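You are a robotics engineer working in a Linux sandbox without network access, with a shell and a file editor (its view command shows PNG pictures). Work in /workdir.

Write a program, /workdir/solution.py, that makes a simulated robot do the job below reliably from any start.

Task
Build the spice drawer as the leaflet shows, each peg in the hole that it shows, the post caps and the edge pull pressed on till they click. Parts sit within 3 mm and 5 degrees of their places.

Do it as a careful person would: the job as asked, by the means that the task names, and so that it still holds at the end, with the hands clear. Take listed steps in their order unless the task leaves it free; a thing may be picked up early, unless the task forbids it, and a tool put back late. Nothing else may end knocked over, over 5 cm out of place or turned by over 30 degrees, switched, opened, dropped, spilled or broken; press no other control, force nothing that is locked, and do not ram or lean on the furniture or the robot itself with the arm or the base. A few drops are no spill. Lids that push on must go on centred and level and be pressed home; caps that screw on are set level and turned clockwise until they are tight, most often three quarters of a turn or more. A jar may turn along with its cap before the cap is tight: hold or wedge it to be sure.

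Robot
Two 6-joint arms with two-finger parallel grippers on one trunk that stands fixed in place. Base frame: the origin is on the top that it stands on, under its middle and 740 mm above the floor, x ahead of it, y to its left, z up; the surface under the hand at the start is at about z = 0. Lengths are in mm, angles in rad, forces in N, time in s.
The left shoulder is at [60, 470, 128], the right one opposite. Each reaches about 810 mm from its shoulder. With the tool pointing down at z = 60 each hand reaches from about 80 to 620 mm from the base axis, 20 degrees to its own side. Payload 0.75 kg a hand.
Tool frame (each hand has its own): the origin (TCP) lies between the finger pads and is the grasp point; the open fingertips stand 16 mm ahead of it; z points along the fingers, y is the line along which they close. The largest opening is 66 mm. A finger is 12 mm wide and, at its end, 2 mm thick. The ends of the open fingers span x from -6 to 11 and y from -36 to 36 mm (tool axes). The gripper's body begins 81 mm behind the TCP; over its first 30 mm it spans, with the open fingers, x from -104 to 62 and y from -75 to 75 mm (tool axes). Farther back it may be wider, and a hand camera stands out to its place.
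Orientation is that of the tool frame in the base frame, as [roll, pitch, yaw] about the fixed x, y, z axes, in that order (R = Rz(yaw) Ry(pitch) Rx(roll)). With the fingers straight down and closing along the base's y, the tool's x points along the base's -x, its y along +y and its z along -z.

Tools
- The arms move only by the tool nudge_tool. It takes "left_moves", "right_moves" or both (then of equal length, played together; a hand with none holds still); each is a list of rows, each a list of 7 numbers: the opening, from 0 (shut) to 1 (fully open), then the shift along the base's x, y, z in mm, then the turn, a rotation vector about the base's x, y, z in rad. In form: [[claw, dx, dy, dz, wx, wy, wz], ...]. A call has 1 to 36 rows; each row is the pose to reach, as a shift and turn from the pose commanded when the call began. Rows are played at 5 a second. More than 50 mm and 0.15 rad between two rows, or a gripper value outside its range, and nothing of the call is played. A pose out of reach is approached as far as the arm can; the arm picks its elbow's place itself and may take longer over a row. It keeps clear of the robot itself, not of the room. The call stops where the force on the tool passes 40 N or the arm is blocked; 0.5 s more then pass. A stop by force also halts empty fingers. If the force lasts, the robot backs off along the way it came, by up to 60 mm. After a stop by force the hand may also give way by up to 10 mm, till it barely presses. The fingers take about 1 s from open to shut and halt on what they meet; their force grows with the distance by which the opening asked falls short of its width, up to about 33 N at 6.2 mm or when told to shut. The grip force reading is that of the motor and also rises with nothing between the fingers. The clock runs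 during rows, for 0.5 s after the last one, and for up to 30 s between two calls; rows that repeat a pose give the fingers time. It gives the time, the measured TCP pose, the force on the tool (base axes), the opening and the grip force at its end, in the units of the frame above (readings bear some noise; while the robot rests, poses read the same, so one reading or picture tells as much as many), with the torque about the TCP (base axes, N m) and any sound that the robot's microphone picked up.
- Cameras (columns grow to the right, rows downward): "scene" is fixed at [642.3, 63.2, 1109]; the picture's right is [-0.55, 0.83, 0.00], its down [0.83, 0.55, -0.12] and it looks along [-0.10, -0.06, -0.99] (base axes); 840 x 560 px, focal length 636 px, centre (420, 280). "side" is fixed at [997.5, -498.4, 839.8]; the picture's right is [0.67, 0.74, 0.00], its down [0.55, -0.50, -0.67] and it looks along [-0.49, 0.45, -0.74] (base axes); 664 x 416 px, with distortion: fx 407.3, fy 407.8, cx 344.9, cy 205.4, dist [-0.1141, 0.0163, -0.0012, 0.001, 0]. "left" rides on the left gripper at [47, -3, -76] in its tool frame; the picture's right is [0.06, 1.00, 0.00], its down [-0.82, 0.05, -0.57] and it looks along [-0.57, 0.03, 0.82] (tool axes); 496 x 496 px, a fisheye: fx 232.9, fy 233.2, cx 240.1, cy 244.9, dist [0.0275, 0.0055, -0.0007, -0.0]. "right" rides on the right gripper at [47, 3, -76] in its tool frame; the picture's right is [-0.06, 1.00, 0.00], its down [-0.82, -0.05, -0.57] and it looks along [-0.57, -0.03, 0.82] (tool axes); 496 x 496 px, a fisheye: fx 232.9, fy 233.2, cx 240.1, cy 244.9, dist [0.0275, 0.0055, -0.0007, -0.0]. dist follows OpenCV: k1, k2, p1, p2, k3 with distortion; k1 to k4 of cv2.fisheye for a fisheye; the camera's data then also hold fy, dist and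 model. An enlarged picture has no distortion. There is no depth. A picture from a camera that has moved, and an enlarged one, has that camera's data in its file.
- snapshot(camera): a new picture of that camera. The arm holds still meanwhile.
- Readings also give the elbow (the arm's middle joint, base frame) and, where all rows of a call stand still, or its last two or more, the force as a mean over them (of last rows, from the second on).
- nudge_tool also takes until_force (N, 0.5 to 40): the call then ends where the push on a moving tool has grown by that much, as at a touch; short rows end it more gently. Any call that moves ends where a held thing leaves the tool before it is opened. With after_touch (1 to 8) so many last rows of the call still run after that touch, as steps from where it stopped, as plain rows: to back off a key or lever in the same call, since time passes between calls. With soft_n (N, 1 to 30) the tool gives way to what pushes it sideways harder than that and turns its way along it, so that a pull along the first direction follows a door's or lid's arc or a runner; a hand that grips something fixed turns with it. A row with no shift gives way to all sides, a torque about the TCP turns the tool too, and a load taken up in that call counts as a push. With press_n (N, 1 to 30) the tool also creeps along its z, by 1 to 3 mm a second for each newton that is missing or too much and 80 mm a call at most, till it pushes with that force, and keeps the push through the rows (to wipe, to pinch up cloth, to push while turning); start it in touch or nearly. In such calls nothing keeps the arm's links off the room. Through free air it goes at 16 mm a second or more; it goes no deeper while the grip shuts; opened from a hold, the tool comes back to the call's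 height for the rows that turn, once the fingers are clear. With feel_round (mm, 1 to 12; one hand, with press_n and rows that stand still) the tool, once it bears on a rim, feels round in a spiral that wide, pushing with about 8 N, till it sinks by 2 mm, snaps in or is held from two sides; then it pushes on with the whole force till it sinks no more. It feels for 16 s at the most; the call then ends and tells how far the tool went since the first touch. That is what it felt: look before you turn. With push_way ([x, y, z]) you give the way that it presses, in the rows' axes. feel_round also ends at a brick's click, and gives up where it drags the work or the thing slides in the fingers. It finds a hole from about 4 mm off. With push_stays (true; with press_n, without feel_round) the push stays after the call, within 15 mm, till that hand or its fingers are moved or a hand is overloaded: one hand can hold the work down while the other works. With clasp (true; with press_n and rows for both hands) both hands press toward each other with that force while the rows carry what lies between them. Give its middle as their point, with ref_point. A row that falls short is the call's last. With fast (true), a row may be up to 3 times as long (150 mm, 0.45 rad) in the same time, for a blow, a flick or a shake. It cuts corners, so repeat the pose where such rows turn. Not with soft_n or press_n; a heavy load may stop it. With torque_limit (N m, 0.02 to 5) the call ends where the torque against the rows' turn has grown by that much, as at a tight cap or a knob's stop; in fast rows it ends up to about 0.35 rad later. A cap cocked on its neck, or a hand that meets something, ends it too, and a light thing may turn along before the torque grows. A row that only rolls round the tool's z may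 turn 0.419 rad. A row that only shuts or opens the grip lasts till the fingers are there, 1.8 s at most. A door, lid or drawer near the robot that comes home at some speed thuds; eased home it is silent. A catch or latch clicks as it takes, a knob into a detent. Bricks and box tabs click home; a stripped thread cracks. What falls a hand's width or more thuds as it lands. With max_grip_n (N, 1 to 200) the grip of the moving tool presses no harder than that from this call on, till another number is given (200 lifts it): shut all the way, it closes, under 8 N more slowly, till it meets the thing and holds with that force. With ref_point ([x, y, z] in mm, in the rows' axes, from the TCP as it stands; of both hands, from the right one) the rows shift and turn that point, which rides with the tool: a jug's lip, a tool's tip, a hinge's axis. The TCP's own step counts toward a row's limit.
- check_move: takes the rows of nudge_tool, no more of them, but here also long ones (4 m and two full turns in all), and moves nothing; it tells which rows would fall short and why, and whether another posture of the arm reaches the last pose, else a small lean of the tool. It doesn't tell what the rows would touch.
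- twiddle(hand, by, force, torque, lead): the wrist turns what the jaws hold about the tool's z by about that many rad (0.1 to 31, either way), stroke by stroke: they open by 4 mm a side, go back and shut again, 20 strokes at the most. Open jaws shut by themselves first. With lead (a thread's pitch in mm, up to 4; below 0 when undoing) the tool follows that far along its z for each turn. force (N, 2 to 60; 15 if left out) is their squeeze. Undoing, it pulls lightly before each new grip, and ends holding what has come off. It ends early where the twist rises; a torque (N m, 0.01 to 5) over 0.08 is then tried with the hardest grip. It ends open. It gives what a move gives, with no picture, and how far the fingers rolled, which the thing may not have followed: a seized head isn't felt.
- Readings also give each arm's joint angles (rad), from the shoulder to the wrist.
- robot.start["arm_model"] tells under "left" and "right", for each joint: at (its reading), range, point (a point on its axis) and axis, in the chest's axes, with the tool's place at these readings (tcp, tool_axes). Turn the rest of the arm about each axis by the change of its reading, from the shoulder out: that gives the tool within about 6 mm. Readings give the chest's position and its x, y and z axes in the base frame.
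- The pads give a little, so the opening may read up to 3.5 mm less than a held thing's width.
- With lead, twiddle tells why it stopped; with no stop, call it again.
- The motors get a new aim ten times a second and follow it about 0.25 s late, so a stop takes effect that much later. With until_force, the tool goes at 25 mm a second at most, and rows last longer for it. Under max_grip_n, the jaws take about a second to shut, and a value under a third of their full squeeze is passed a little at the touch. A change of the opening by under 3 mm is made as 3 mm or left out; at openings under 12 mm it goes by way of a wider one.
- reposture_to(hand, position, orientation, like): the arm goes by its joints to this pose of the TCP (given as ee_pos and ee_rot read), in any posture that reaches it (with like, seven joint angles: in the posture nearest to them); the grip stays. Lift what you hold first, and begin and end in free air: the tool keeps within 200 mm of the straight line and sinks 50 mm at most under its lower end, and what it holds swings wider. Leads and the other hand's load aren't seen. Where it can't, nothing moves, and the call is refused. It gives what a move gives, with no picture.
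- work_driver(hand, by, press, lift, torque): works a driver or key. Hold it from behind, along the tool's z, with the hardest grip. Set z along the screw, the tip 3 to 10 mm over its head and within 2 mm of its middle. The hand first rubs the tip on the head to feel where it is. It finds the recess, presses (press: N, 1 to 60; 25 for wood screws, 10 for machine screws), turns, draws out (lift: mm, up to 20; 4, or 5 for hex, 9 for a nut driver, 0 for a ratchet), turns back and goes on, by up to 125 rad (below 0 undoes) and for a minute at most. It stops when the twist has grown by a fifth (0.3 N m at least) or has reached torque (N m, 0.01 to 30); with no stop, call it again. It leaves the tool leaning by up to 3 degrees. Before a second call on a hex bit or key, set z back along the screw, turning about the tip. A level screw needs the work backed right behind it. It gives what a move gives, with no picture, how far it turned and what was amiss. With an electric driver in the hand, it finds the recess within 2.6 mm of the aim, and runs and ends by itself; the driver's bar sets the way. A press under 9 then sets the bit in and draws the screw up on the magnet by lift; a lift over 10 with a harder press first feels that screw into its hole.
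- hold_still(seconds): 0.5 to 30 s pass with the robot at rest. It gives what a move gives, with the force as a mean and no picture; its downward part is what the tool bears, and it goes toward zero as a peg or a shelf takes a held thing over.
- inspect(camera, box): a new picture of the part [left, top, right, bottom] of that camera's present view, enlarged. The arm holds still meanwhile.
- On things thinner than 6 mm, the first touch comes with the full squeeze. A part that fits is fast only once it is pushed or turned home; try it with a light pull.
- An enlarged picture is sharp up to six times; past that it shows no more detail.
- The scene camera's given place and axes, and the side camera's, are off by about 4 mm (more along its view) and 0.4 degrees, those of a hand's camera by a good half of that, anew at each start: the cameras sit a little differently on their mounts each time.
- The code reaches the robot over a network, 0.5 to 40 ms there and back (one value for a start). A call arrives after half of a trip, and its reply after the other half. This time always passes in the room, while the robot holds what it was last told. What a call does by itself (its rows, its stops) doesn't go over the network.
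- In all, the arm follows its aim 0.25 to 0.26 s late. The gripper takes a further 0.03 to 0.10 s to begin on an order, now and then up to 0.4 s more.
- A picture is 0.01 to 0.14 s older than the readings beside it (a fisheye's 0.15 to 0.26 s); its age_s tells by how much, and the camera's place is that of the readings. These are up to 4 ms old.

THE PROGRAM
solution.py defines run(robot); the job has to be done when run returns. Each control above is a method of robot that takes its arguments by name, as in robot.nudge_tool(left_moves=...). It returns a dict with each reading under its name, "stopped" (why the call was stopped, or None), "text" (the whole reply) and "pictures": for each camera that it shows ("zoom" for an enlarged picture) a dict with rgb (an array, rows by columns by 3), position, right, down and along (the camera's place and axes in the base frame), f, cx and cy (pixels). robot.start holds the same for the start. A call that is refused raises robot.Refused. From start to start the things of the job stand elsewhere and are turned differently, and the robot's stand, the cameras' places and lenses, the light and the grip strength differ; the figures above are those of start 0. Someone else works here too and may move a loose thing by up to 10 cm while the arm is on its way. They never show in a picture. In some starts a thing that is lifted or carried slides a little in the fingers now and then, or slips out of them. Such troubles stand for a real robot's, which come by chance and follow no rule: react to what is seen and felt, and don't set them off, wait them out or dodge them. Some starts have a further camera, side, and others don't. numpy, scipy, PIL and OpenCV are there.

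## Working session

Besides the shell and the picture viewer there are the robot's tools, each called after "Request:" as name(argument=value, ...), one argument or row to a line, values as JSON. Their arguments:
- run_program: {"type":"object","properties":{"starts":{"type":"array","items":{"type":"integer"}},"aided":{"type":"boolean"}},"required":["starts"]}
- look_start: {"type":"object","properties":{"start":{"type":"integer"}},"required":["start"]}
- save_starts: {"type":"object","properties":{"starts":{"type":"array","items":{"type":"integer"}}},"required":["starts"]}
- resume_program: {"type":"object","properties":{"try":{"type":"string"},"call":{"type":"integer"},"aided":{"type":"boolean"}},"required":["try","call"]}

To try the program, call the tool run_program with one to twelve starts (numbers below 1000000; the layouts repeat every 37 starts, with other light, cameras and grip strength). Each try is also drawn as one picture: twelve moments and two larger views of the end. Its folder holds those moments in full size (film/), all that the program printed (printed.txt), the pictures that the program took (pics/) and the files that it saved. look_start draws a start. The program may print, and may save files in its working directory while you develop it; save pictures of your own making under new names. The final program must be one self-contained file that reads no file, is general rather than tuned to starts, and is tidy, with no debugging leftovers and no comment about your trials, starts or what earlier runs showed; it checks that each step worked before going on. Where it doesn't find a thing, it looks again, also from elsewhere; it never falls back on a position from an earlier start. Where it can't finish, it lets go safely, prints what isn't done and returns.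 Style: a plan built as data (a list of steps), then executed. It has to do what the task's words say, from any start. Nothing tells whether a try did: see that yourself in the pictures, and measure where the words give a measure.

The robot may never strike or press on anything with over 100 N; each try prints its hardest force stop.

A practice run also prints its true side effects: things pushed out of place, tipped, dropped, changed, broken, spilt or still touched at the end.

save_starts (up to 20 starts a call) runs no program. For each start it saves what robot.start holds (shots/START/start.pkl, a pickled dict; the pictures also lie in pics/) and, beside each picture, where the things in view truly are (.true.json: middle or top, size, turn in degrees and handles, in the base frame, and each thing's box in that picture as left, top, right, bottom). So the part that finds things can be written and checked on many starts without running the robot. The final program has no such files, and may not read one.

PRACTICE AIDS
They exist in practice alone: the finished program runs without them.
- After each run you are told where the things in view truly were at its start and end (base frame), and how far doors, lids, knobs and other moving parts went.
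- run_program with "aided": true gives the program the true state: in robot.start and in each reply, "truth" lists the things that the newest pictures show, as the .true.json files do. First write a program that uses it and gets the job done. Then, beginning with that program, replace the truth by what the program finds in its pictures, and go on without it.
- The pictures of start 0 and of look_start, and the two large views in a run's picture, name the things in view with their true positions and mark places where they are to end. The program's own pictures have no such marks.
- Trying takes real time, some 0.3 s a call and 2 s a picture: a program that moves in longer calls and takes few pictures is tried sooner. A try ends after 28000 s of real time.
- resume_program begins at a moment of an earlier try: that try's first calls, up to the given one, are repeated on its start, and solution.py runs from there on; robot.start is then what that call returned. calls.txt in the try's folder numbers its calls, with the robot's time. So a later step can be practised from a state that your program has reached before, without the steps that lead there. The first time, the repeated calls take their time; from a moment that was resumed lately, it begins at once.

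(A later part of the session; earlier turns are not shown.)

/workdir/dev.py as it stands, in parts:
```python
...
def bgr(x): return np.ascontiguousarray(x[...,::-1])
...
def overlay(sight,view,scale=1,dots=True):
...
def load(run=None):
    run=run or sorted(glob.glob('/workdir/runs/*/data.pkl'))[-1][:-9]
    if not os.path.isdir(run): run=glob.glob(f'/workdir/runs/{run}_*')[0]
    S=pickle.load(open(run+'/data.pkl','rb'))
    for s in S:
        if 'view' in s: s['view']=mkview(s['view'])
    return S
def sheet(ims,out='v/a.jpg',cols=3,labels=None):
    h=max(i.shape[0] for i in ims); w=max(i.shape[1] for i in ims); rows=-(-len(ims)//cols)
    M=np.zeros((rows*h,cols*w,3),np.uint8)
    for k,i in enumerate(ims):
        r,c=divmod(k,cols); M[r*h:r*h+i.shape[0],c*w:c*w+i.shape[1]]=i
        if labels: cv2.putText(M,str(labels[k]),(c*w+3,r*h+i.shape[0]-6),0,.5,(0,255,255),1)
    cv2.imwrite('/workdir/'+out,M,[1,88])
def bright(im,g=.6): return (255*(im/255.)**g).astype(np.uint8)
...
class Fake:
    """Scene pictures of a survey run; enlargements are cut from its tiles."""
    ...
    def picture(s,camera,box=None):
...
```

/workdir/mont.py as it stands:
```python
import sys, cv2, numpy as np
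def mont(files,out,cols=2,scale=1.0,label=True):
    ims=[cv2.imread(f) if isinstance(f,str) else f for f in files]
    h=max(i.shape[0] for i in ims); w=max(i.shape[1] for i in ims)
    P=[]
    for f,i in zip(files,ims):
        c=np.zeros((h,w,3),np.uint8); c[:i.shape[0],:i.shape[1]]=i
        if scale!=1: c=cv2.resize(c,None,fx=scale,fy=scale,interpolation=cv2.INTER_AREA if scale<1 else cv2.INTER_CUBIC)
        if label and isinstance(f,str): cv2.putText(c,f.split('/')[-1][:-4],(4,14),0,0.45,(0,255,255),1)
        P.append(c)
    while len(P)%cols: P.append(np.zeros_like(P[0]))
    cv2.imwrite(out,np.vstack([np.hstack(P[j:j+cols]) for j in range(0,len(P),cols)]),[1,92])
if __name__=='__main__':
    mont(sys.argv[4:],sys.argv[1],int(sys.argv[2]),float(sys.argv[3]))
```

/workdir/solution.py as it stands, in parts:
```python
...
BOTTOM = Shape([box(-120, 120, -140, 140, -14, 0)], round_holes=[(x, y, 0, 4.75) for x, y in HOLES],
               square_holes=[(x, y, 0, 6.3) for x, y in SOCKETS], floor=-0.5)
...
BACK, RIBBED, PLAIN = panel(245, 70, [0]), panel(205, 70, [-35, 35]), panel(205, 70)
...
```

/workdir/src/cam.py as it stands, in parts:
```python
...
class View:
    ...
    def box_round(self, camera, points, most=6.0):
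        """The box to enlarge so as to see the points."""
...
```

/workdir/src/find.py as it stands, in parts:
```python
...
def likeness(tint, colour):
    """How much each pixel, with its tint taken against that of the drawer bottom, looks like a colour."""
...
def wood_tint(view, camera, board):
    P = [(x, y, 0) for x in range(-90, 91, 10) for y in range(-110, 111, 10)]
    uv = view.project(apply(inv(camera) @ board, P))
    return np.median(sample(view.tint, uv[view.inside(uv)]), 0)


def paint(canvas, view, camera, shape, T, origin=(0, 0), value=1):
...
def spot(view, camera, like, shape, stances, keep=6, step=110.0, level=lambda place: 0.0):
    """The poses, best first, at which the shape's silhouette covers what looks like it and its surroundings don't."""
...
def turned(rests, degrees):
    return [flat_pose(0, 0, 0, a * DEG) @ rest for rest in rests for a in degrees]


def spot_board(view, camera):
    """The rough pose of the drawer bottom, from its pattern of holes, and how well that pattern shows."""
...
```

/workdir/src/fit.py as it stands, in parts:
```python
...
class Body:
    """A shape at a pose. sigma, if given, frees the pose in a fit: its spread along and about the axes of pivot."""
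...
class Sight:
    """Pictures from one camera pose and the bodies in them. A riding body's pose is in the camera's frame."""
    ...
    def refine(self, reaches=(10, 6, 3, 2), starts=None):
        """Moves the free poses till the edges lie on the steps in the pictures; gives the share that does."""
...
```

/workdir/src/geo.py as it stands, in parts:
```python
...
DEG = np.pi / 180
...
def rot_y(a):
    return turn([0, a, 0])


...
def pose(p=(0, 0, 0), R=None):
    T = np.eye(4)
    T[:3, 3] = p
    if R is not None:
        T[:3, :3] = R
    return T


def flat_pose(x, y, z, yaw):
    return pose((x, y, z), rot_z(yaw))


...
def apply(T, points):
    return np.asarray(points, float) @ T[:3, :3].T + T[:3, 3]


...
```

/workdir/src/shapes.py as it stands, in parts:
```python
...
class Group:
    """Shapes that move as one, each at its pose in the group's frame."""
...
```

```bash
cd /workdir && cat src/find.py src/arm.py exp/base.py dev.py be.sh b.sh; cat /tmp/a.py
```

```text
# ---------------------------------------------------------------- finding things in a whole picture

def ramp(value, low, high):
    return np.clip((value - low) / (high - low), 0, 1)


def likeness(tint, colour):
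    """How much each pixel, with its tint taken against that of the drawer bottom, looks like a colour."""
    red, blue, light = tint[..., 0], tint[..., 1], tint[..., 2]
    shade = np.minimum(light, 0)
    if colour == "green":
        return ramp(-red, 0.3, 0.5)
    if colour == "oak":
        return ramp(red + 0.09 * shade, 0.02, 0.07) * ramp(light, -1.3, -0.9)
    if colour in ("yellow", "brass"):
        return ramp(0.13 * shade - blue, *((0.08, 0.16) if colour == "yellow" else (0.25, 0.4)))
    plain = ramp(blue - red, 0.15, 0.3) * ramp(red, -0.4, -0.3)
    return plain * (ramp(-light, 0.7, 1.0) if colour == "black" else ramp(light, -1.3, -0.9))


def wood_tint(view, camera, board):
    P = [(x, y, 0) for x in range(-90, 91, 10) for y in range(-110, 111, 10)]
    uv = view.project(apply(inv(camera) @ board, P))
    return np.median(sample(view.tint, uv[view.inside(uv)]), 0)


def paint(canvas, view, camera, shape, T, origin=(0, 0), value=1):
    for hull in shape.hulls:
        X = apply(inv(camera) @ T, hull)
        if X[:, 2].min() > 1:
            uv = np.clip(view.project(X) - origin, -2e4, 2e4)
            cv2.fillConvexPoly(canvas, np.round(cv2.convexHull(uv.astype(np.float32)) * 16).astype(np.int32), value, shift=4)
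    return canvas


def spot(view, camera, like, shape, stances, keep=6, step=110.0, level=lambda place: 0.0):
    """The poses, best first, at which the shape's silhouette covers what looks like it and its surroundings don't."""
    margin = max(view.width, view.height)
    like = np.pad(like.astype(np.float32) - 0.3, margin)
    found, back = [], inv(camera)
    for seed in [np.array([x, y, 0.0]) for x in np.arange(150, 760, step) for y in np.arange(-605, 610, step)]:
        X = apply(back, seed + apply(stances[0], shape.middle) * UP)
        if X[2] < 40 or not view.inside(view.project(X), -20):
            continue
        scale = view.f / np.linalg.norm(X)
        reach, rim = int(0.65 * step * scale) + 2, int(4 * scale) + 2
        for stance in stances:
            T = shifted(stance, seed - apply(stance, shape.middle) * [1, 1, 0])
            uv = view.project(apply(back @ T, shape.corners))
            low, high = np.floor(uv.min(0)).astype(int) - rim - 1, np.ceil(uv.max(0)).astype(int) + rim + 2
            a, b = low - reach + margin, high + reach + margin
            if a.min() < 0 or b[0] > like.shape[1] or b[1] > like.shape[0]:
                continue
            window = like[a[1]:b[1], a[0]:b[0]]
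            inner = paint(np.zeros((high - low)[::-1], np.uint8), view, camera, shape, T, low)
            if (window > 0.2).sum() < 0.25 * inner.sum():
                continue
            outer = cv2.dilate(inner, np.ones((2 * rim + 1,) * 2, np.uint8)) - inner
            match = cv2.matchTemplate(window, (inner / max(inner.sum(), 1) - outer / max(outer.sum(), 1)).astype(np.float32), cv2.TM_CCORR)
            _, score, _, at = cv2.minMaxLoc(match)
            middle = apply(T, shape.middle)
            pixel = view.project(apply(back, middle)) + at - reach
            floor = level(view.on_level(camera, pixel, middle[2]))
            found.append((score, shifted(T, view.on_level(camera, pixel, middle[2] + floor) - middle)))
    chosen = []
    for score, T in sorted(found, key=lambda f: -f[0]):
        if all(np.abs(apply(T, shape.corners) - apply(other, shape.corners)).max() > 25 for _, other in chosen):
            chosen.append((score, T))
            if len(chosen) == keep:
                break
    return chosen


def turned(rests, degrees):
    return [flat_pose(0, 0, 0, a * DEG) @ rest for rest in rests for a in degrees]


def spot_board(view, camera):
    """The rough pose of the drawer bottom, from its pattern of holes, and how well that pattern shows."""
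    xs, ys = np.arange(50, 900, 2.0), np.arange(-600, 600, 2.0)
    plan, seen = plan_view(view, camera, np.eye(4), xs, ys, BOARD_TOP)
    grey = np.log(plan.sum(2, dtype=np.float32) + 60)
    darker = cv2.morphologyEx(grey, cv2.MORPH_BLACKHAT, cv2.getStructuringElement(cv2.MORPH_ELLIPSE, (11, 11)))
    spots = np.clip(cv2.GaussianBlur(darker, (0, 0), 1.0), 0, 0.35) * seen
    between = [(x + 22, y) for x, y in HOLES] + [(x, y - 17) for x, y in HOLES]
    marks = [(x, y, 1.0) for x, y in HOLES] + [(x, y, 1.5) for x, y in SOCKETS] + [(x, y, -0.6) for x, y in between]
    best, m = (-1.0, None), 90
    for yaw in np.arange(-60, 61, 1.5) * DEG:
        score = np.zeros((len(xs) - 2 * m, len(ys) - 2 * m), np.float32)
        for x, y, weight in marks:
            i, j = np.round(rot_z(yaw)[:2, :2] @ [x, y] / 2).astype(int) + m
            score += weight * spots[i:i + score.shape[0], j:j + score.shape[1]]
        i, j = np.unravel_index(score.argmax(), score.shape)
        if score[i, j] > best[0]:
            best = score[i, j], flat_pose(xs[i + m], ys[j + m], BOARD_TOP, yaw)
    return best[1], best[0] / (18 * 0.35)


def read_drawing(view, camera, leaflet):
    """The holes in which the leaflet's view from above shows pegs, or None if it can't be made out."""
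    step, scale = 0.3, 0.264
    sheet = leaflet @ pose(R=rot_y(np.pi / 2))
    downs, acrosses = np.arange(-120, 20, step), np.arange(40, 220, step)
    flat = np.log(plan_view(view, camera, sheet, downs, acrosses)[0].astype(np.float32) + 4)
    light = cv2.blur(flat.mean(2), (13, 13))
    offsets = np.round(np.array(SOCKETS) * scale / step).astype(int)
    m = np.abs(offsets).max() + 10
    darkest = np.max([light[m + i:i - m, m + j:j - m] for i, j in offsets], 0)
    middle = np.array(np.unravel_index(darkest.argmin(), darkest.shape)) + m
    caps = []
    for i, j in middle + offsets:
        near = cv2.blur(flat.mean(2), (19, 19))[i - 9:i + 10, j - 9:j + 10]
        caps.append(np.array(np.unravel_index(near.argmin(), near.shape)) + [i - 9, j - 9])
    warp = cv2.getPerspectiveTransform(np.float32(SOCKETS), np.float32(caps))
    cells = cv2.perspectiveTransform(np.float32([HOLES]), warp)[0]
    green = sample(cv2.GaussianBlur(flat[..., 1] - flat[..., 0], (0, 0), 2.5), cells[:, ::-1])
    order = np.argsort(-green)
    if green[order[3]] - green[order[4]] < 0.15:
        return None
    return [HOLES[i] for i in sorted(order[:4])]


# ---------------------------------------------------------------- the arms

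class Link:
    """The robot's controls, with the latest readings."""

    def __init__(self, robot):
        self.robot, self.now = robot, dict(robot.start)

    def call(self, name, **arguments):
        reply = getattr(self.robot, name)(**arguments)
        self.now.update(reply)
        return reply

    def picture(self, camera, box=None):
        if box is None:
            return View(self.robot.snapshot(camera=camera)["pictures"][camera])
        return View(self.robot.inspect(camera=camera, box=[int(round(b)) for b in box])["pictures"]["zoom"])


class Arm:
    """One arm. Poses given to it are true ones: it learns how its readings err, and allows for its joints' friction."""

    ERROR_SPREAD = np.r_[np.array([1.5, 1.0, 1.0, 3, 3, 4]) * DEG, 10, 10, 3, 2.0, 2.0, 2.5, np.full(3, 0.25 * DEG)]
    FRICTION = np.array([3.0, 9.0, 5.0, 2.0, 2.5, 1.5]) * 1e-3

    def __init__(self, link, hand):
        self.link, self.hand = link, hand
        self.signs = np.array([-1, 1, 1, -1, 1, -1]) if hand == "left" else np.ones(6)
        self.mount = inv(self.read_pose()) @ View(link.now["pictures"][hand]).T
        self.error, self.sightings = np.zeros(15), []
        self.aim, self.claw = self.q, 1.0
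        self.sag, self.slack = np.zeros(6), np.zeros(6)
        self.stopped, self.sound = None, ""

    def reading(self, name):
        return self.link.now[f"{self.hand}_{name}"]

    def read_pose(self):
        return pose(self.reading("ee_pos"), Rotation.from_euler("xyz", self.reading("ee_rot")).as_matrix())

    @property
    def q(self):
        return joints(self.hand, self.read_pose(), np.delete(self.reading("joint angles"), 2) * self.signs)

    @property
    def width(self):
        return self.reading("width")

    def tool_at(self, q, error=None):
        error = self.error if error is None else error
        return shifted(forward(self.hand, q + error[:6]), error[6:9])

    def camera_in_tool(self, error=None):
        return self.mount @ small_pose((self.error if error is None else error)[9:])

    @property
    def tool(self):
        return self.tool_at(self.q)

    @property
    def camera(self):
        return self.tool @ self.camera_in_tool()

    def joints_for(self, T, like=None):
        like = self.q if like is None else like
        return joints(self.hand, shifted(T, -self.error[6:9]), like + self.error[:6]) - self.error[:6]

    def learn(self, camera, spread):
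        """Takes in where the camera was seen to be, and fits the errors of the readings anew."""
        floor = np.diag(np.r_[0.5, 0.5, 0.5, np.full(3, 0.12 * DEG)] ** 2)
        self.sightings.append((self.q, inv(camera), np.linalg.cholesky(np.linalg.inv(spread + floor)).T))
        self.sightings = self.sightings[:8] + self.sightings[8:][-16:]

        def misses(error):
            mount = self.camera_in_tool(error)
            return np.array([W @ as_vector(back @ self.tool_at(q, error) @ mount) for q, back, W in self.sightings])

        for _ in range(2):
            r = misses(self.error)
            J = np.stack([(misses(self.error + d) - r) * 1e3 for d in np.diag(self.ERROR_SPREAD * 1e-3)], -1)
            w = 1 / (1 + (r ** 2).sum(1) / 20) if len(r) > 4 else np.ones(len(r))
            H = np.einsum("n,nij,nik->jk", w, J, J) + np.eye(15)
            g = np.einsum("n,nij,ni->j", w, J, r) + self.error / self.ERROR_SPREAD
            self.error = self.error - np.linalg.solve(H, g) * self.ERROR_SPREAD

    def play(self, aims, claw=None, **options):
        """Sends joint aims, one a row; says whether they were played to the end."""
        self.claw = self.claw if claw is None else claw
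        self.sound, last, poses = "", self.aim, []
        for q in aims:
            distance, angle = gap(forward(self.hand, last), forward(self.hand, q))
            count = int(max(distance / 42, angle / 0.13)) + 1
            poses += [last + (q - last) * (i + 1) / count for i in range(count)]
            last = q
        for i in range(0, len(poses), 36):
            start, before, part = forward(self.hand, self.aim), self.q, poses[i:i + 36]
            rows = [[self.claw, *(T[:3, 3] - start[:3, 3]), *turn_vector(T[:3, :3] @ start[:3, :3].T)]
                    for T in (forward(self.hand, q) for q in part)]
            reply = self.link.call("nudge_tool", **{self.hand + "_moves": np.array(rows).tolist()}, **options)
            self.stopped, self.sound = reply["stopped"], self.sound + reply["text"]
            if self.stopped:
                self.aim, self.slack = self.q - self.sag, np.zeros(6)
                return False
            self.slack = np.clip(self.slack + part[-1] - self.aim - (self.q - before), -self.FRICTION, self.FRICTION)
            self.aim = part[-1]
        return True

    def track(self, poses, speed):
        """Joint angles along straight lines through the poses, a row apart."""
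        path, T = [self.q], self.tool
        for goal in poses:
            distance, angle = gap(T, goal)
            count = int(max(1, np.ceil(distance / speed), np.ceil(angle / min(0.12, speed / 150))))
            for i in range(count):
                path.append(self.joints_for(blend(T, goal, (i + 1) / count), path[-1]))
            T = goal
        return path[1:]

    def follow(self, path, rest=1, free=True, **options):
        """Leads each joint along the path by as much as its friction holds it back."""
        last, lead, travel, aims = self.q, self.slack, np.zeros(6), []
        for q in path:
            step = q - last
            travel = np.where(step * travel < 0, step, travel + step)
            lead = np.clip(lead + 4 * step, -self.FRICTION, self.FRICTION)
            aims.append(np.clip(q + lead - self.sag, JOINT_LOW, JOINT_HIGH))
            last = q
        done = self.play(aims + [aims[-1]] * rest, **options)
        if done and free:
            self.sag = self.sag + np.where(np.abs(travel) > 2 * self.FRICTION, 0.7, 0.3) * (self.q - self.aim + lead - self.sag)
            self.slack = np.clip(self.aim + self.sag - self.q, -self.FRICTION, self.FRICTION)
        return done

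    def go(self, *poses, speed=35, **options):
        return self.follow(self.track(poses, speed), **options)

    def swing(self, q, **options):
        """Goes to the joint angles by the shortest way in joint space."""
        start = self.q
        count = int(np.abs(q - start).max() / 0.09) + 2
        return self.follow([start + (q - start) * s for s in (1 - np.cos(np.linspace(0, np.pi, count + 1)[1:])) / 2], **options)

    def steer(self, point, shift, weights=(1, 1, 0.4), rows=2, **options):
        """Shifts a point that rides with the tool by a small step. Only the command's place changes, as turns come out coarse."""
        q = self.q
        J = jacobian(self.hand, q + self.error[:6])
        moves = J[:3] + np.cross(J[3:].T, self.tool[:3, :3] @ point).T
        spread = np.linalg.inv(jacobian(self.hand, self.aim))[:, :3]
        best = np.zeros(3)
        for size in (6.0, 2.0, 0.6, 0.2):
            tries = best + size * CUBE
            load = self.slack + tries @ spread.T
            slip = load - np.clip(load, -self.FRICTION, self.FRICTION)
            cost = (((slip @ moves.T - shift) * weights) ** 2).sum(1) + 0.001 * ((tries - shift) ** 2).sum(1) + 300 * ((slip @ J[3:].T) ** 2).sum(1)
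            best = tries[cost.argmin()]
        start = forward(self.hand, self.aim)
        return self.play([joints(self.hand, shifted(start, best * min(1, (i + 1) / rows)), self.aim) for i in range(rows + 1)], **options)

    def grip(self, width, rows=1, **options):
        return self.play([self.aim] * rows, claw=min(1.0, width / 66), **options)


CUBE = np.stack(np.meshgrid(*[np.arange(-4, 5)] * 3), -1).reshape(-1, 3) * 0.75

import pickle
np.set_printoptions(precision=2, suppress=True, linewidth=200)
LOG=open('log.txt','w')
def log(*a): print(*a,file=LOG,flush=True)
SAVE=[]
def keep(tag,view,**k):
    view._smooth={}
    SAVE.append(dict(tag=tag,view=dict(view.__dict__),**k))
def dump(): pickle.dump(SAVE,open('data.pkl','wb'))
def zoom_box(view,camera,points,margin=1.15,least=6):
    uv=view.project(apply(inv(camera),points)); lo,hi=uv.min(0),uv.max(0); c=(lo+hi)/2
    w=max((hi-lo)[0]*margin,(hi-lo)[1]*margin*view.width/view.height,view.width/least); h=w*view.height/view.width
    c=np.clip(c,[w/2,h/2],[view.width-w/2,view.height-h/2])
    return [c[0]-w/2,c[1]-h/2,c[0]+w/2,c[1]+h/2]
class W0:
    def __init__(s,robot):
        s.L=Link(robot); s.A={h:Arm(s.L,h) for h in SHOULDER}; s.robot=robot
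        for h,g in (('left',1),('right',-1)):
            a=s.A[h]; T=a.tool; U=shifted(T,[0,0,max(0,280-T[2,3])])
            a.go(U,tool_pose((330,g*470,280),0,.1)); s.sync(a)
        v=s.scene=s.L.picture('scene'); B,_=spot_board(v,v.T)
        s.cam=Body(None,v.T,[4,4,8,.4,.4,.4]); s.board=Body(BOTTOM,B,[20,20,.01,.01,.01,5])
        z=s.L.picture('scene',zoom_box(v,v.T,apply(B,[(x,y,0) for x in (-125,125) for y in (-145,145)])))
        Sight([v],Body(None,v.T),[s.board]).refine((5,3))
        sc=Sight([z],s.cam,[s.board]).refine((12,6,3,2)); log('board',s.board.T[:3,3],yaw_of(s.board.T)/DEG,sc,as_vector(inv(v.T)@s.cam.T))
        s.board.sigma=None
    def sync(s,a):
        T=forward(a.hand,a.aim)
        s.L.call('reposture_to',hand=a.hand,position=T[:3,3].tolist(),orientation=Rotation.from_matrix(T[:3,:3]).as_euler('xyz').tolist())
        a.sag=a.q-a.aim
    def zoom(s,points,tag,**k):
        z=s.L.picture('scene',zoom_box(s.scene,s.cam.T,points)); keep(tag,z,cam=s.cam.T,board=s.board.T,**k); return z
    def sight(s,a,wide=False,tag='cal'):
        v=s.L.picture(a.hand); c=Body(None,a.camera,[15,15,15,4,4,4]); S=Sight([v],c,[s.board]); before=a.camera
        if wide:
            P=[]
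            for dz in (-15,0,15):
                c.T=shifted(before,[0,0,dz]); P+=S.search(c,offset_grid(0,0,0,(10,1),(10,1),(8,2)),v,[s.board],slack=3,keep=3)
            c.T=before.copy(); sc=S.best_of(c,P,(12,8,4,2))
        else: sc=S.best_of(c,S.search(c,offset_grid(0,0,0,(3,.6),(3,.6),(2,1)),v,[s.board],slack=2,keep=2)+[before])
        d=as_vector(inv(before)@c.T)
        if sc>.5: a.learn(c.T,c.spread)
        e=as_vector(inv(a.camera)@c.T)
        log(a.hand,'sight %.2f n %d'%(sc,s.board.count),'was',d[:3],d[3:]/DEG,'now',e[:3],e[3:]/DEG)
        keep(tag,v,cam=c.T,board=s.board.T,tool=a.tool,width=a.width)
    def calibrate(s,a):
        g=1 if a.hand=='left' else -1; b=s.board.T[:3,3]
        for i,(d,hd,p) in enumerate([((10,g*110,170),-.6,.45),((-30,g*60,120),-1.4,.6),((40,g*110,90),-.3,.8),((20,g*60,90),-.9,.75)]):
            T=tool_pose(b+d,g*hd,p)
            while stretch(a.hand,T)>570: T=shifted(T,[-5,g*5,0])
            a.go(T,rest=2); log('go miss',a.tool[:3,3]-T[:3,3],'sag',a.sag*1e3); s.sight(a,i==0)
        log('error',a.error[:6]/DEG,a.error[6:12],a.error[12:]/DEG)
    def park(s,a):
        g=1 if a.hand=='left' else -1
        a.go(shifted(a.tool,[0,0,max(0,220-a.tool[2,3])]),tool_pose((330,g*470,280),0,.1))
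    def snap(s,a,tag,points=None,least=6):
        v=s.L.picture(a.hand); keep(tag,v,cam=a.camera,tool=a.tool,board=s.board.T,width=a.width)
        if points is not None:
            z=s.L.picture(a.hand,zoom_box(v,a.camera,points,least=least)); keep(tag+'z',z,cam=a.camera,tool=a.tool,board=s.board.T,width=a.width,given=v.T)
    def st(s,a,tag=''):
        log(tag,'t',s.L.now['time'],'tool',a.tool[:3,3],'aim-q',(a.aim-a.q)*1e3,'F',a.reading('wrist_force'),a.reading('torque'),'w',a.width,a.stopped or '')
        SAVE.append(dict(tag='st',name=tag,hand=a.hand,q=a.q,aim=a.aim,F=np.r_[a.reading('wrist_force'),a.reading('torque')],tool=a.tool))
    def hand_zoom(s,a,points,least=3):
        v=View(s.robot.start['pictures'][a.hand])
        return s.L.picture(a.hand,zoom_box(v,a.camera,points,least=least))
    def fingers(s,a): return Body(finger_shape(a.width),inv(a.camera_in_tool()),used=False,riding=True)
    def in_hand(s,a,shape,H,points,sig=(3,1.5,3,2,4,2),grid=((5,1),(2,1),(5,1),0,(6,1.5),0)):
        """H: part in tool frame"""
        K=inv(a.camera_in_tool()); v=s.L.picture(a.hand); z=s.hand_zoom(a,apply(a.tool@H,points))
        b=Body(shape,K@H,sig,pivot=inv(H),riding=True); S=Sight([v],Body(None,a.camera),[b,s.fingers(a)]); st=[b.T.copy()]
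        s1=S.best_of(b,S.search(b,offset_grid(*grid),v,[b],slack=1,keep=4),(4,3,2)); S.views=[v,z]; s2=S.refine((5,3,2),st)
        N=inv(K)@b.T; d=as_vector(N@inv(H)); log('in hand %.2f %.2f'%(s1,s2),d[:3],d[3:]/DEG,'sd',np.sqrt(np.diag(b.spread))*[1,1,1,57,57,57])
        keep('hand',v,cam=a.camera,H=N,tool=a.tool,K=K,width=a.width); keep('handz',z,cam=a.camera,H=N,tool=a.tool,K=K,width=a.width)
        return N
    def locate(s,a,shape,T,points,others=(),sig=(3,3,1.5,.4,.4,1),grid=((6,1),(6,1),(2,2),0,0,(2,1)),tag='loc'):
        v=s.L.picture(a.hand); z=s.hand_zoom(a,apply(T,points)); P=pose(np.mean(points,0))
        b=Body(shape,T,sig,pivot=P); S=Sight([v],Body(None,a.camera),[b,s.fingers(a),*others]); st=[b.T.copy()]
        s1=S.best_of(b,(S.search(b,offset_grid(*grid),v,[b],slack=2,keep=3) if grid else [])+[T],(5,3,2)); S.views=[v,z]; s2=S.refine((4,3,2),st)
        d=as_vector(inv(T@P)@b.T@P); log(tag,'%.2f %.2f'%(s1,s2),d[:3],d[3:]/DEG,'sd',np.sqrt(np.diag(b.spread))*[1,1,1,57,57,57])
        keep(tag,v,cam=a.camera,T=b.T,tool=a.tool,width=a.width); keep(tag+'z',z,cam=a.camera,T=b.T,tool=a.tool,width=a.width)
        return b.T
import os, json, pickle, glob, sys
for _f in ['geo','cam','shapes','fit','find']:
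    if os.path.exists(f'/workdir/src/{_f}.py'): exec(compile(open(f'/workdir/src/{_f}.py').read(),f'/workdir/src/{_f}.py','exec'))
from mont import mont
np.set_printoptions(precision=2, suppress=True, linewidth=170)
def loadpic(f):
    p=json.load(open(f[:-4]+'.json')); p['rgb']=cv2.imread(f)[...,::-1].copy(); return p
def bgr(x): return np.ascontiguousarray(x[...,::-1])
def grid_plan(view,cam,frame,x0,x1,y0,y1,z,res,step=10):
    xs=np.arange(x0,x1,res); ys=np.arange(y0,y1,res)
    im=bgr(plan_view(view,cam,frame,xs,ys,z)[0])
    for x in np.arange(np.ceil(x0/step)*step,x1,step):
        r=int(round((x-x0)/res)); im[r,::4]=(255,255,0); cv2.putText(im,'%d'%x,(0,r),0,.35,(0,0,255),1)
    for y in np.arange(np.ceil(y0/step)*step,y1,step):
        c=int(round((y-y0)/res)); im[::4,c]=(255,255,0); cv2.putText(im,'%d'%y,(c,10),0,.35,(0,0,255),1)
    return im
def overlay(sight,view,scale=1,dots=True):
    im=bgr(view.rgb)
    if scale!=1: im=cv2.resize(im,None,fx=scale,fy=scale,interpolation=cv2.INTER_CUBIC)
    for b in sight.bodies:
        if not b.used: continue
        P,D=sight.outline(b,view,5/scale)
        if not len(P): continue
        _,uv,n=sight.normals(b,view,P,D); pl,st=sight.steps(view,uv,n,3)
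        ok=((st>FAINT*1.5)&(np.abs(pl)<1.3)).any(1)
        for p,o in zip(uv,ok):
            q=np.round((p+.5)*scale-.5).astype(int)
            if 0<=q[0]<im.shape[1] and 0<=q[1]<im.shape[0]: im[q[1],q[0]:q[0]+2]=im[q[1]:q[1]+2,q[0]][:1]=(0,255,0) if o else (255,0,255)
    return im
def mkview(d):
    v=View.__new__(View); v.__dict__.update(d); v._smooth={}; return v
def load(run=None):
    run=run or sorted(glob.glob('/workdir/runs/*/data.pkl'))[-1][:-9]
    if not os.path.isdir(run): run=glob.glob(f'/workdir/runs/{run}_*')[0]
    S=pickle.load(open(run+'/data.pkl','rb'))
    for s in S:
        if 'view' in s: s['view']=mkview(s['view'])
    return S
def sheet(ims,out='v/a.jpg',cols=3,labels=None):
    h=max(i.shape[0] for i in ims); w=max(i.shape[1] for i in ims); rows=-(-len(ims)//cols)
    M=np.zeros((rows*h,cols*w,3),np.uint8)
    for k,i in enumerate(ims):
        r,c=divmod(k,cols); M[r*h:r*h+i.shape[0],c*w:c*w+i.shape[1]]=i
        if labels: cv2.putText(M,str(labels[k]),(c*w+3,r*h+i.shape[0]-6),0,.5,(0,255,255),1)
    cv2.imwrite('/workdir/'+out,M,[1,88])
def bright(im,g=.6): return (255*(im/255.)**g).astype(np.uint8)
def fit_params(make,p0,sights,iters=3,sig=1.0,reach=4):
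    """make(p)->Shape; sights: list of (Sight, body). Coordinate-free Gauss-Newton over shape params by score sampling."""
    p=np.array(p0,float)
    def score(p,ref=False):
        sh=make(*p); tot=0
        for S,b in sights:
            b.shape=sh
            if ref: S.refine((reach,2))
            for v in S.views:
                P,D=S.outline(b,v,2.0)
                if len(P):
                    pl,st=S.steps(v,*S.normals(b,v,P,D)[1:],3)
                    tot+=(np.clip(st/.1,0,1)*np.exp(-(pl/1.2)**2)).max(1).mean()
        return tot
    for it in range(iters):
        score(p,True)
        for k in range(len(p)):
            ds=np.arange(-10,11)*sig/10/(1+it); sc=[score(p+np.eye(len(p))[k]*d) for d in ds]
            p[k]+=ds[np.argmax(np.convolve(sc,[.25,.5,.25],'same'))]
        print(p,score(p,True))
    return p
def truth(s):
    D=[]
    for f in glob.glob(f'/workdir/shots/{s}/pics/*.true.json'):
        for t in json.load(open(f))['things']:
            if not any(t['name']==u['name'] and t['centre']==u['centre'] for u in D): D.append(t)
    return D
SURVEY=[0,1,3,4,8,13,20,21,23,29,35,36]
class Fake:
    """Scene pictures of a survey run; enlargements are cut from its tiles."""
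    def __init__(s,start,run='018'):
        d=f'/workdir/runs/{run}_start{start}/pics/'; s.p=loadpic(sorted(glob.glob(d+'*_scene.png'))[-1])
        t=[cv2.imread(f)[...,::-1] for f in sorted(glob.glob(d+'*_zoom.png'))]
        s.big=np.vstack([np.hstack(t[4*i:4*i+4]) for i in range(4)]); s.k=s.big.shape[1]/s.p['rgb'].shape[1]
        s.hands={h:loadpic(sorted(glob.glob(d+f'*_{h}.png'))[-1]) for h in ('left','right')}
    def picture(s,camera,box=None):
        if camera!='scene': return View(s.hands[camera])
        if box is None: return View(s.p)
        l,t,r,b=[int(round(x)) for x in box]; h,w=s.p['rgb'].shape[:2]; z=w/(r-l); m=s.k/z
        M=np.array([[m,0,l*s.k+.5*m-.5],[0,m,t*s.k+.5*m-.5]])
        src=cv2.GaussianBlur(s.big,(0,0),.4*m) if m>1.2 else s.big
        rgb=cv2.warpAffine(src,M,(w,h),flags=cv2.INTER_CUBIC|cv2.WARP_INVERSE_MAP)
        return View(dict(s.p,rgb=rgb,f=s.p['f']*z,cx=(s.p['cx']-l)*z,cy=(s.p['cy']-t)*z))
#!/bin/bash
cd /workdir; ./b.sh src/geo.py src/cam.py src/shapes.py src/fit.py src/find.py src/arm.py exp/base.py exp/$1.py
#!/bin/bash
cd /workdir; cat "$@" > solution.py; python3 -m py_compile solution.py
from dev import *
import time
def P(T): return '(%.0f %.0f %.0f %.1f)'%(*T[:3,3],yaw_of(T)/DEG)
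WALLS=Group([(s,flat_pose(x,0,0,-np.pi/2)) for s,x in ((BACK,-100),(RIBBED,-50),(PLAIN,0))])
CAPS=Group([(CAP,pose((40,y,7.8))) for y in TRAY_ROW])
for s in SURVEY:
    F=Fake(s); v=F.picture('scene'); B,_=spot_board(v,v.T); C=v.T
    b=Body(BOTTOM,B,[20,20,.01,.01,.01,5]); Sight([v],Body(None,v.T),[b]).refine((5,3)); B=b.T
    D=truth(s); bt=[d for d in D if d['name']=='drawer bottom'][0]; M=inv(B@inv(flat_pose(*bt['centre'][:2],22,(bt['yaw']-90)*DEG)))
    t=v.tint-wood_tint(v,C,B); t0=time.time(); out=[]
    L=spot(v,C,likeness(t,'grey'),LEAFLET,turned([pose(R=rot_y(-29.5*DEG))],range(-15,16,3)),2); out.append(L)
    lb=Body(LEAFLET,L[0][1],[15,15,.5,.2,1,3],pivot=pose(R=rot_y(29.5*DEG))); sc=Sight([v],Body(None,C),[lb]).refine((8,5,3))
    z=F.picture('scene',v.box_round(C,apply(lb.T,[(0,y,z) for y in (70,185) for z in (0,100)])))
    print(s,'leaf %.2f'%sc,P(M@lb.T),read_drawing(z,C,lb.T))
    free=1-cv2.dilate(paint(np.zeros(t.shape[:2],np.uint8),v,C,LEAFLET,lb.T),np.ones((5,5)))
    out.append(spot(v,C,likeness(t,'grey')*free,WALLS,turned([pose((0,0,9))],range(-20,21,2)),2))
    out.append(spot(v,C,likeness(t,'black')*free,CAPS,turned([pose((0,0,19))],range(-30,31,3)),2))
    out.append(spot(v,C,likeness(t,'green')*free,PEG,[pose((0,0,12))],5))
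    out.append(spot(v,C,likeness(t,'oak')*free,FRONT,turned([np.eye(4),pose((0,35,8),rot_x(np.pi/2))],range(0,180,4)),3))
    for o in out: print('   ',*['%.2f'%a+P(M@T) for a,T in o])
    print('    t',round(time.time()-t0,1),[(d['centre'],d['yaw']) for d in D if d['name'][0]=='o'])
```

View /workdir/start0/pics/000_scene.png

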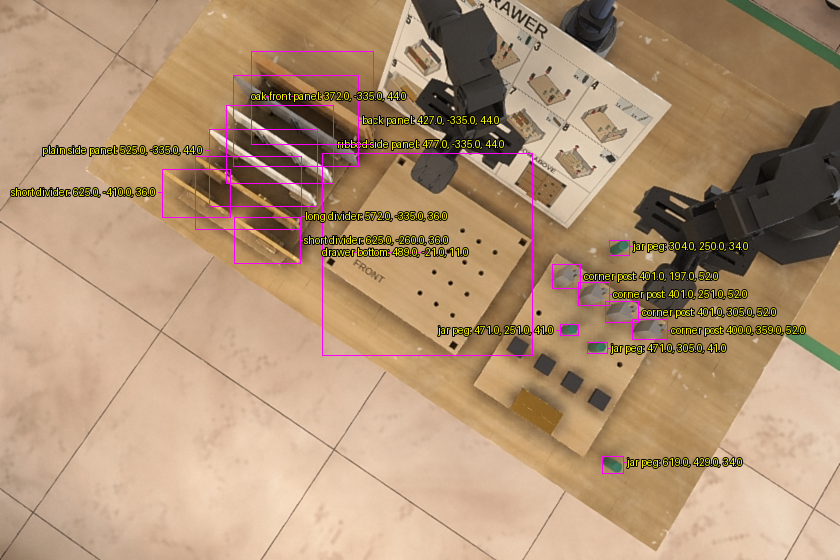

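View /workdir/start0/pics/000_side.png

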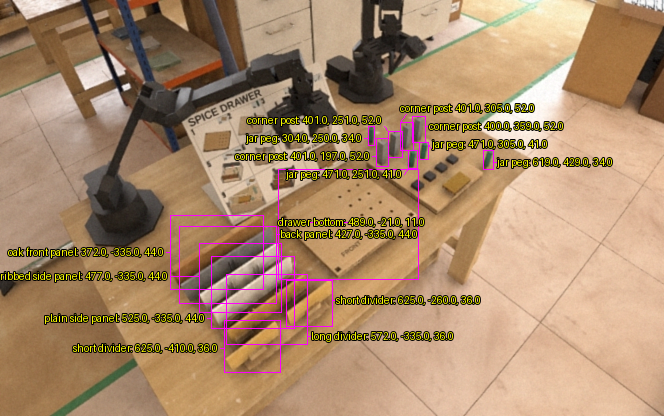

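```bash
cd /workdir && ls shots v runs pics | head -150; cat py; cat exp/e8.py; python3 - <<'E'
import json,glob
for f in glob.glob('shots/0/pics/*scene.true.json'):
    for t in json.load(open(f))['things']: print(t)
E
```

```text
pics:

runs:
003_start5
004_start5
005_start2
005_start5
006_start2
007_start2
008_start2
009_start2
010_start2
011_start2
012_start2
013_start2
014_start2
015_start2
016_start2
017_start2
018_start0
018_start1
018_start13
018_start20
018_start21
018_start23
018_start29
018_start3
018_start35
018_start36
018_start4
018_start8
019_start6

shots:
0
1
10
11
12
13
14
15
16
17
18
19
2
20
21
22
23
24
25
26
27
28
29
3
30
31
32
33
34
35
36
4
5
6
7
8
9

v:
a.jpg
b.jpg
c.jpg
cal.pkl
cal5.pkl
m0.jpg
m12.jpg
m18.jpg
m24.jpg
m30.jpg
m6.jpg
#!/bin/bash
cd /workdir; PYTHONPATH=/workdir:$PYTHONPATH exec python3 "$@"
def extra(text): return [l[:300] for l in text.split('\n') if not l.startswith(('left_','right_','time','chest','Picture','picture'))]
def run(robot):
    w=W0(robot); a=w.A['left']; o=np.array([1.5,-1.9,0])
    try:
        w.calibrate(a)
        P=pose(np.array((480,302,19))+o); G=tool_pose((0,0,44),-np.pi/2,.55); a.grip(44)
        a.go(shifted(a.tool,[0,0,60]),shifted(P@G,[0,0,70])); a.go(shifted(P@G,[0,0,30])); a.go(P@G,speed=10); a.grip(0); w.st(a,'grip')
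        if a.width<10: return
        H=inv(a.tool)@P; a.go(shifted(a.tool,[0,0,25]),speed=8); a.go(shifted(a.tool,[0,0,70]))
        B=w.board.T; tip=np.array([0,0,-12.]); first=True
        for k,(hole,off) in enumerate([((-22,64),(0,0)),((-22,98),(0,0)),((-66,64),(1,0)),((22,98),(0,1)),((-22,98),(-1.5,0)),((-66,98),(0,-1.5)),((-66,30),(2,2)),((-22,64),(-2,2))]):
            log('--- hole',hole,off)
            goal=B@pose((*hole,0),rot_z(-yaw_of(B)+.8))
            a.go(shifted(a.tool,[0,0,20]),shifted(goal,[0,0,60])@inv(H)); a.go(shifted(goal,[0,0,27])@inv(H),speed=12); log('q',a.q,stretch('left',a.tool))
            H=w.in_hand(a,PEG,H,[(0,0,-14),(0,0,55)]) if first else w.in_hand(a,PEG,H,[(0,0,-14),(0,0,55)],grid=((1,1),0,(1,1),0,(4,1),0)); first=False
            held=Body(PEG,a.tool@H,used=False); pts=[(hole[0]+d,hole[1]+e,0) for d in (-30,30) for e in (-30,30)]
            B=w.locate(a,BOTTOM,B,pts,[held])
            pt=apply(H,tip); aim=apply(B,(*hole,0))+[*off,0]
            def rel(): return apply(a.tool,pt)-apply(B,(*hole,0))
            a.go(pose(aim+[0,0,12+7],rot_z(yaw_of(a.tool@H)))@inv(H),speed=4); log('go',rel(),'tilt',(a.tool@H)[:2,2]/DEG)
            for i in range(12):
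                e=aim-apply(a.tool,pt); h=-e[2]; lat=np.hypot(*e[:2])
                a.steer(pt,np.r_[e[:2]*.6*(h>.5),-1.2]); log(' steer',rel(),'F',a.reading('wrist_force'),'slack',a.slack*1e3)
                if rel()[2]<-3 or (h<1 and h-rel()[2]<.3 and a.reading('wrist_force')[2]>4): break
            if rel()[2]>-3:
                H=w.in_hand(a,PEG,H,[(0,0,-14),(0,0,55)],grid=((1,1),0,(1,1),0,(4,1),0)); held.T=a.tool@H; pt=apply(H,tip); B=w.locate(a,BOTTOM,B,pts,[held],tag='touch'); log('touch rel',rel())
                r=w.L.call('nudge_tool',left_moves=[[0,0,0,0,0,0,0]]*2,press_n=8,feel_round=3,push_way=[0,0,-1]); log(extra(r['text']))
                w.st(a,'felt'); log('rel',rel()); 
                H=w.in_hand(a,PEG,H,[(0,0,-14),(0,0,55)],grid=((2,1),0,(2,1),0,(12,1),0)); held.T=a.tool@H; pt=apply(H,tip); B=w.locate(a,BOTTOM,B,pts,[held],tag='after'); log('after rel',rel())
                a.aim=a.q-a.sag
                a.go(shifted(a.tool,[0,0,25]),speed=8); w.sync(a)
            else:
                a.go(shifted(a.tool,[0,0,-12.5-rel()[2]]),speed=3,free=False); w.st(a,'in'); log('rel',rel()); a.go(shifted(a.tool,[0,0,25]),speed=8)
    finally: dump()
{'name': 'drawer bottom', 'centre': [489.0, -21.0, 11.0], 'size': [280.0, 240.0, 22.0], 'yaw': 89.0, 'tilt': 0, 'foot_top_z': [0.0, 22.0], 'box': [322, 153, 532, 355]}
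{'name': 'corner post', 'centre': [401.0, 197.0, 52.0], 'size': [22.0, 22.0, 94.0], 'yaw': 91.0, 'tilt': 0, 'foot_top_z': [5.0, 99.0], 'box': [552, 264, 580, 288]}
{'name': 'corner post', 'centre': [401.0, 251.0, 52.0], 'size': [22.0, 22.0, 94.0], 'yaw': 91.0, 'tilt': 0, 'foot_top_z': [5.0, 99.0], 'box': [578, 282, 609, 305]}
{'name': 'corner post', 'centre': [401.0, 305.0, 52.0], 'size': [22.0, 22.0, 94.0], 'yaw': 91.0, 'tilt': 0, 'foot_top_z': [5.0, 99.0], 'box': [605, 301, 638, 322]}
{'name': 'corner post', 'centre': [400.0, 359.0, 52.0], 'size': [22.0, 22.0, 94.0], 'yaw': 91.0, 'tilt': 0, 'foot_top_z': [5.0, 99.0], 'box': [632, 319, 667, 339]}
{'name': 'jar peg', 'centre': [304.0, 250.0, 34.0], 'size': [18.0, 18.0, 67.0], 'yaw': 107.0, 'tilt': 0, 'foot_top_z': [0.0, 67.0], 'box': [609, 240, 629, 255]}
{'name': 'jar peg', 'centre': [471.0, 251.0, 41.0], 'size': [18.0, 18.0, 67.0], 'yaw': 90.0, 'tilt': 0, 'foot_top_z': [7.0, 74.0], 'box': [560, 324, 578, 335]}
{'name': 'jar peg', 'centre': [471.0, 305.0, 41.0], 'size': [18.0, 18.0, 67.0], 'yaw': 90.0, 'tilt': 0, 'foot_top_z': [7.0, 74.0], 'box': [587, 342, 607, 353]}
{'name': 'jar peg', 'centre': [619.0, 429.0, 34.0], 'size': [18.0, 18.0, 67.0], 'yaw': -92.0, 'tilt': 0, 'foot_top_z': [0.0, 67.0], 'box': [602, 456, 623, 473]}
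{'name': 'short divider', 'centre': [625.0, -410.0, 36.0], 'size': [121.0, 6.0, 54.0], 'yaw': 90.0, 'tilt': 0, 'foot_top_z': [9.0, 63.0], 'box': [162, 169, 230, 217]}
{'name': 'short divider', 'centre': [625.0, -260.0, 36.0], 'size': [121.0, 6.0, 54.0], 'yaw': 90.0, 'tilt': 0, 'foot_top_z': [9.0, 63.0], 'box': [234, 217, 300, 263]}
{'name': 'long divider', 'centre': [572.0, -335.0, 36.0], 'size': [204.0, 11.0, 54.0], 'yaw': 90.0, 'tilt': 0, 'foot_top_z': [9.0, 63.0], 'box': [195, 156, 301, 229]}
{'name': 'plain side panel', 'centre': [525.0, -335.0, 44.0], 'size': [205.0, 6.0, 70.0], 'yaw': 90.0, 'tilt': 0, 'foot_top_z': [9.0, 79.0], 'box': [209, 129, 317, 206]}
{'name': 'ribbed side panel', 'centre': [477.0, -335.0, 44.0], 'size': [205.0, 11.0, 70.0], 'yaw': 90.0, 'tilt': 0, 'foot_top_z': [9.0, 79.0], 'box': [226, 105, 333, 183]}
{'name': 'back panel', 'centre': [427.0, -335.0, 44.0], 'size': [245.0, 11.0, 70.0], 'yaw': 90.0, 'tilt': 0, 'foot_top_z': [9.0, 79.0], 'box': [233, 75, 358, 166]}
{'name': 'oak front panel', 'centre': [372.0, -335.0, 44.0], 'size': [245.0, 21.0, 70.0], 'yaw': 90.0, 'tilt': 0, 'foot_top_z': [9.0, 79.0], 'box': [251, 51, 373, 144]}
```

```bash
cd /workdir && sed -i 's/v._smooth={}/v.cache={}/' dev.py && cat > /tmp/a.py <<'E'
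from dev import *
ims=[]
for s in (0,20,3):
    F=Fake(s); v=F.picture('scene'); B,_=spot_board(v,v.T); C=v.T
    b=Body(BOTTOM,B,[20,20,.01,.01,.01,5]); Sight([v],Body(None,v.T),[b]).refine((5,3)); B=b.T
    t=v.tint-wood_tint(v,C,B)
    WALLS=Group([(q,flat_pose(x,0,0,-np.pi/2)) for q,x in ((BACK,-100),(RIBBED,-50),(PLAIN,0))])
    L=spot(v,C,likeness(t,'grey'),LEAFLET,turned([pose(R=rot_y(-29.5*DEG))],range(-15,16,3)),2)
    free=1-cv2.dilate(paint(np.zeros(t.shape[:2],np.uint8),v,C,LEAFLET,L[0][1]),np.ones((5,5)))
    R=spot(v,C,likeness(t,'grey')*free,WALLS,turned([pose((0,0,9))],range(-20,21,2)),2)[0][1]
    z=F.picture('scene',v.box_round(C,apply(R,RACK.corners)))
    w=Body(WALLS,R,[5,5,.1,.1,.1,2]); S=Sight([z],Body(None,C),[w]); print(S.refine((12,8,4,2)))
    S.bodies.append(Body(RACK,w.T)); 
    ims.append(bright(overlay(S,z),.7))
    if s==0: ims.append(bright(bgr(z.rgb),.7))
sheet(ims,cols=2)
E
./py /tmp/a.py
```

```text
0.7347490719009646
0.6293805233902953
0.8101520593766907
```

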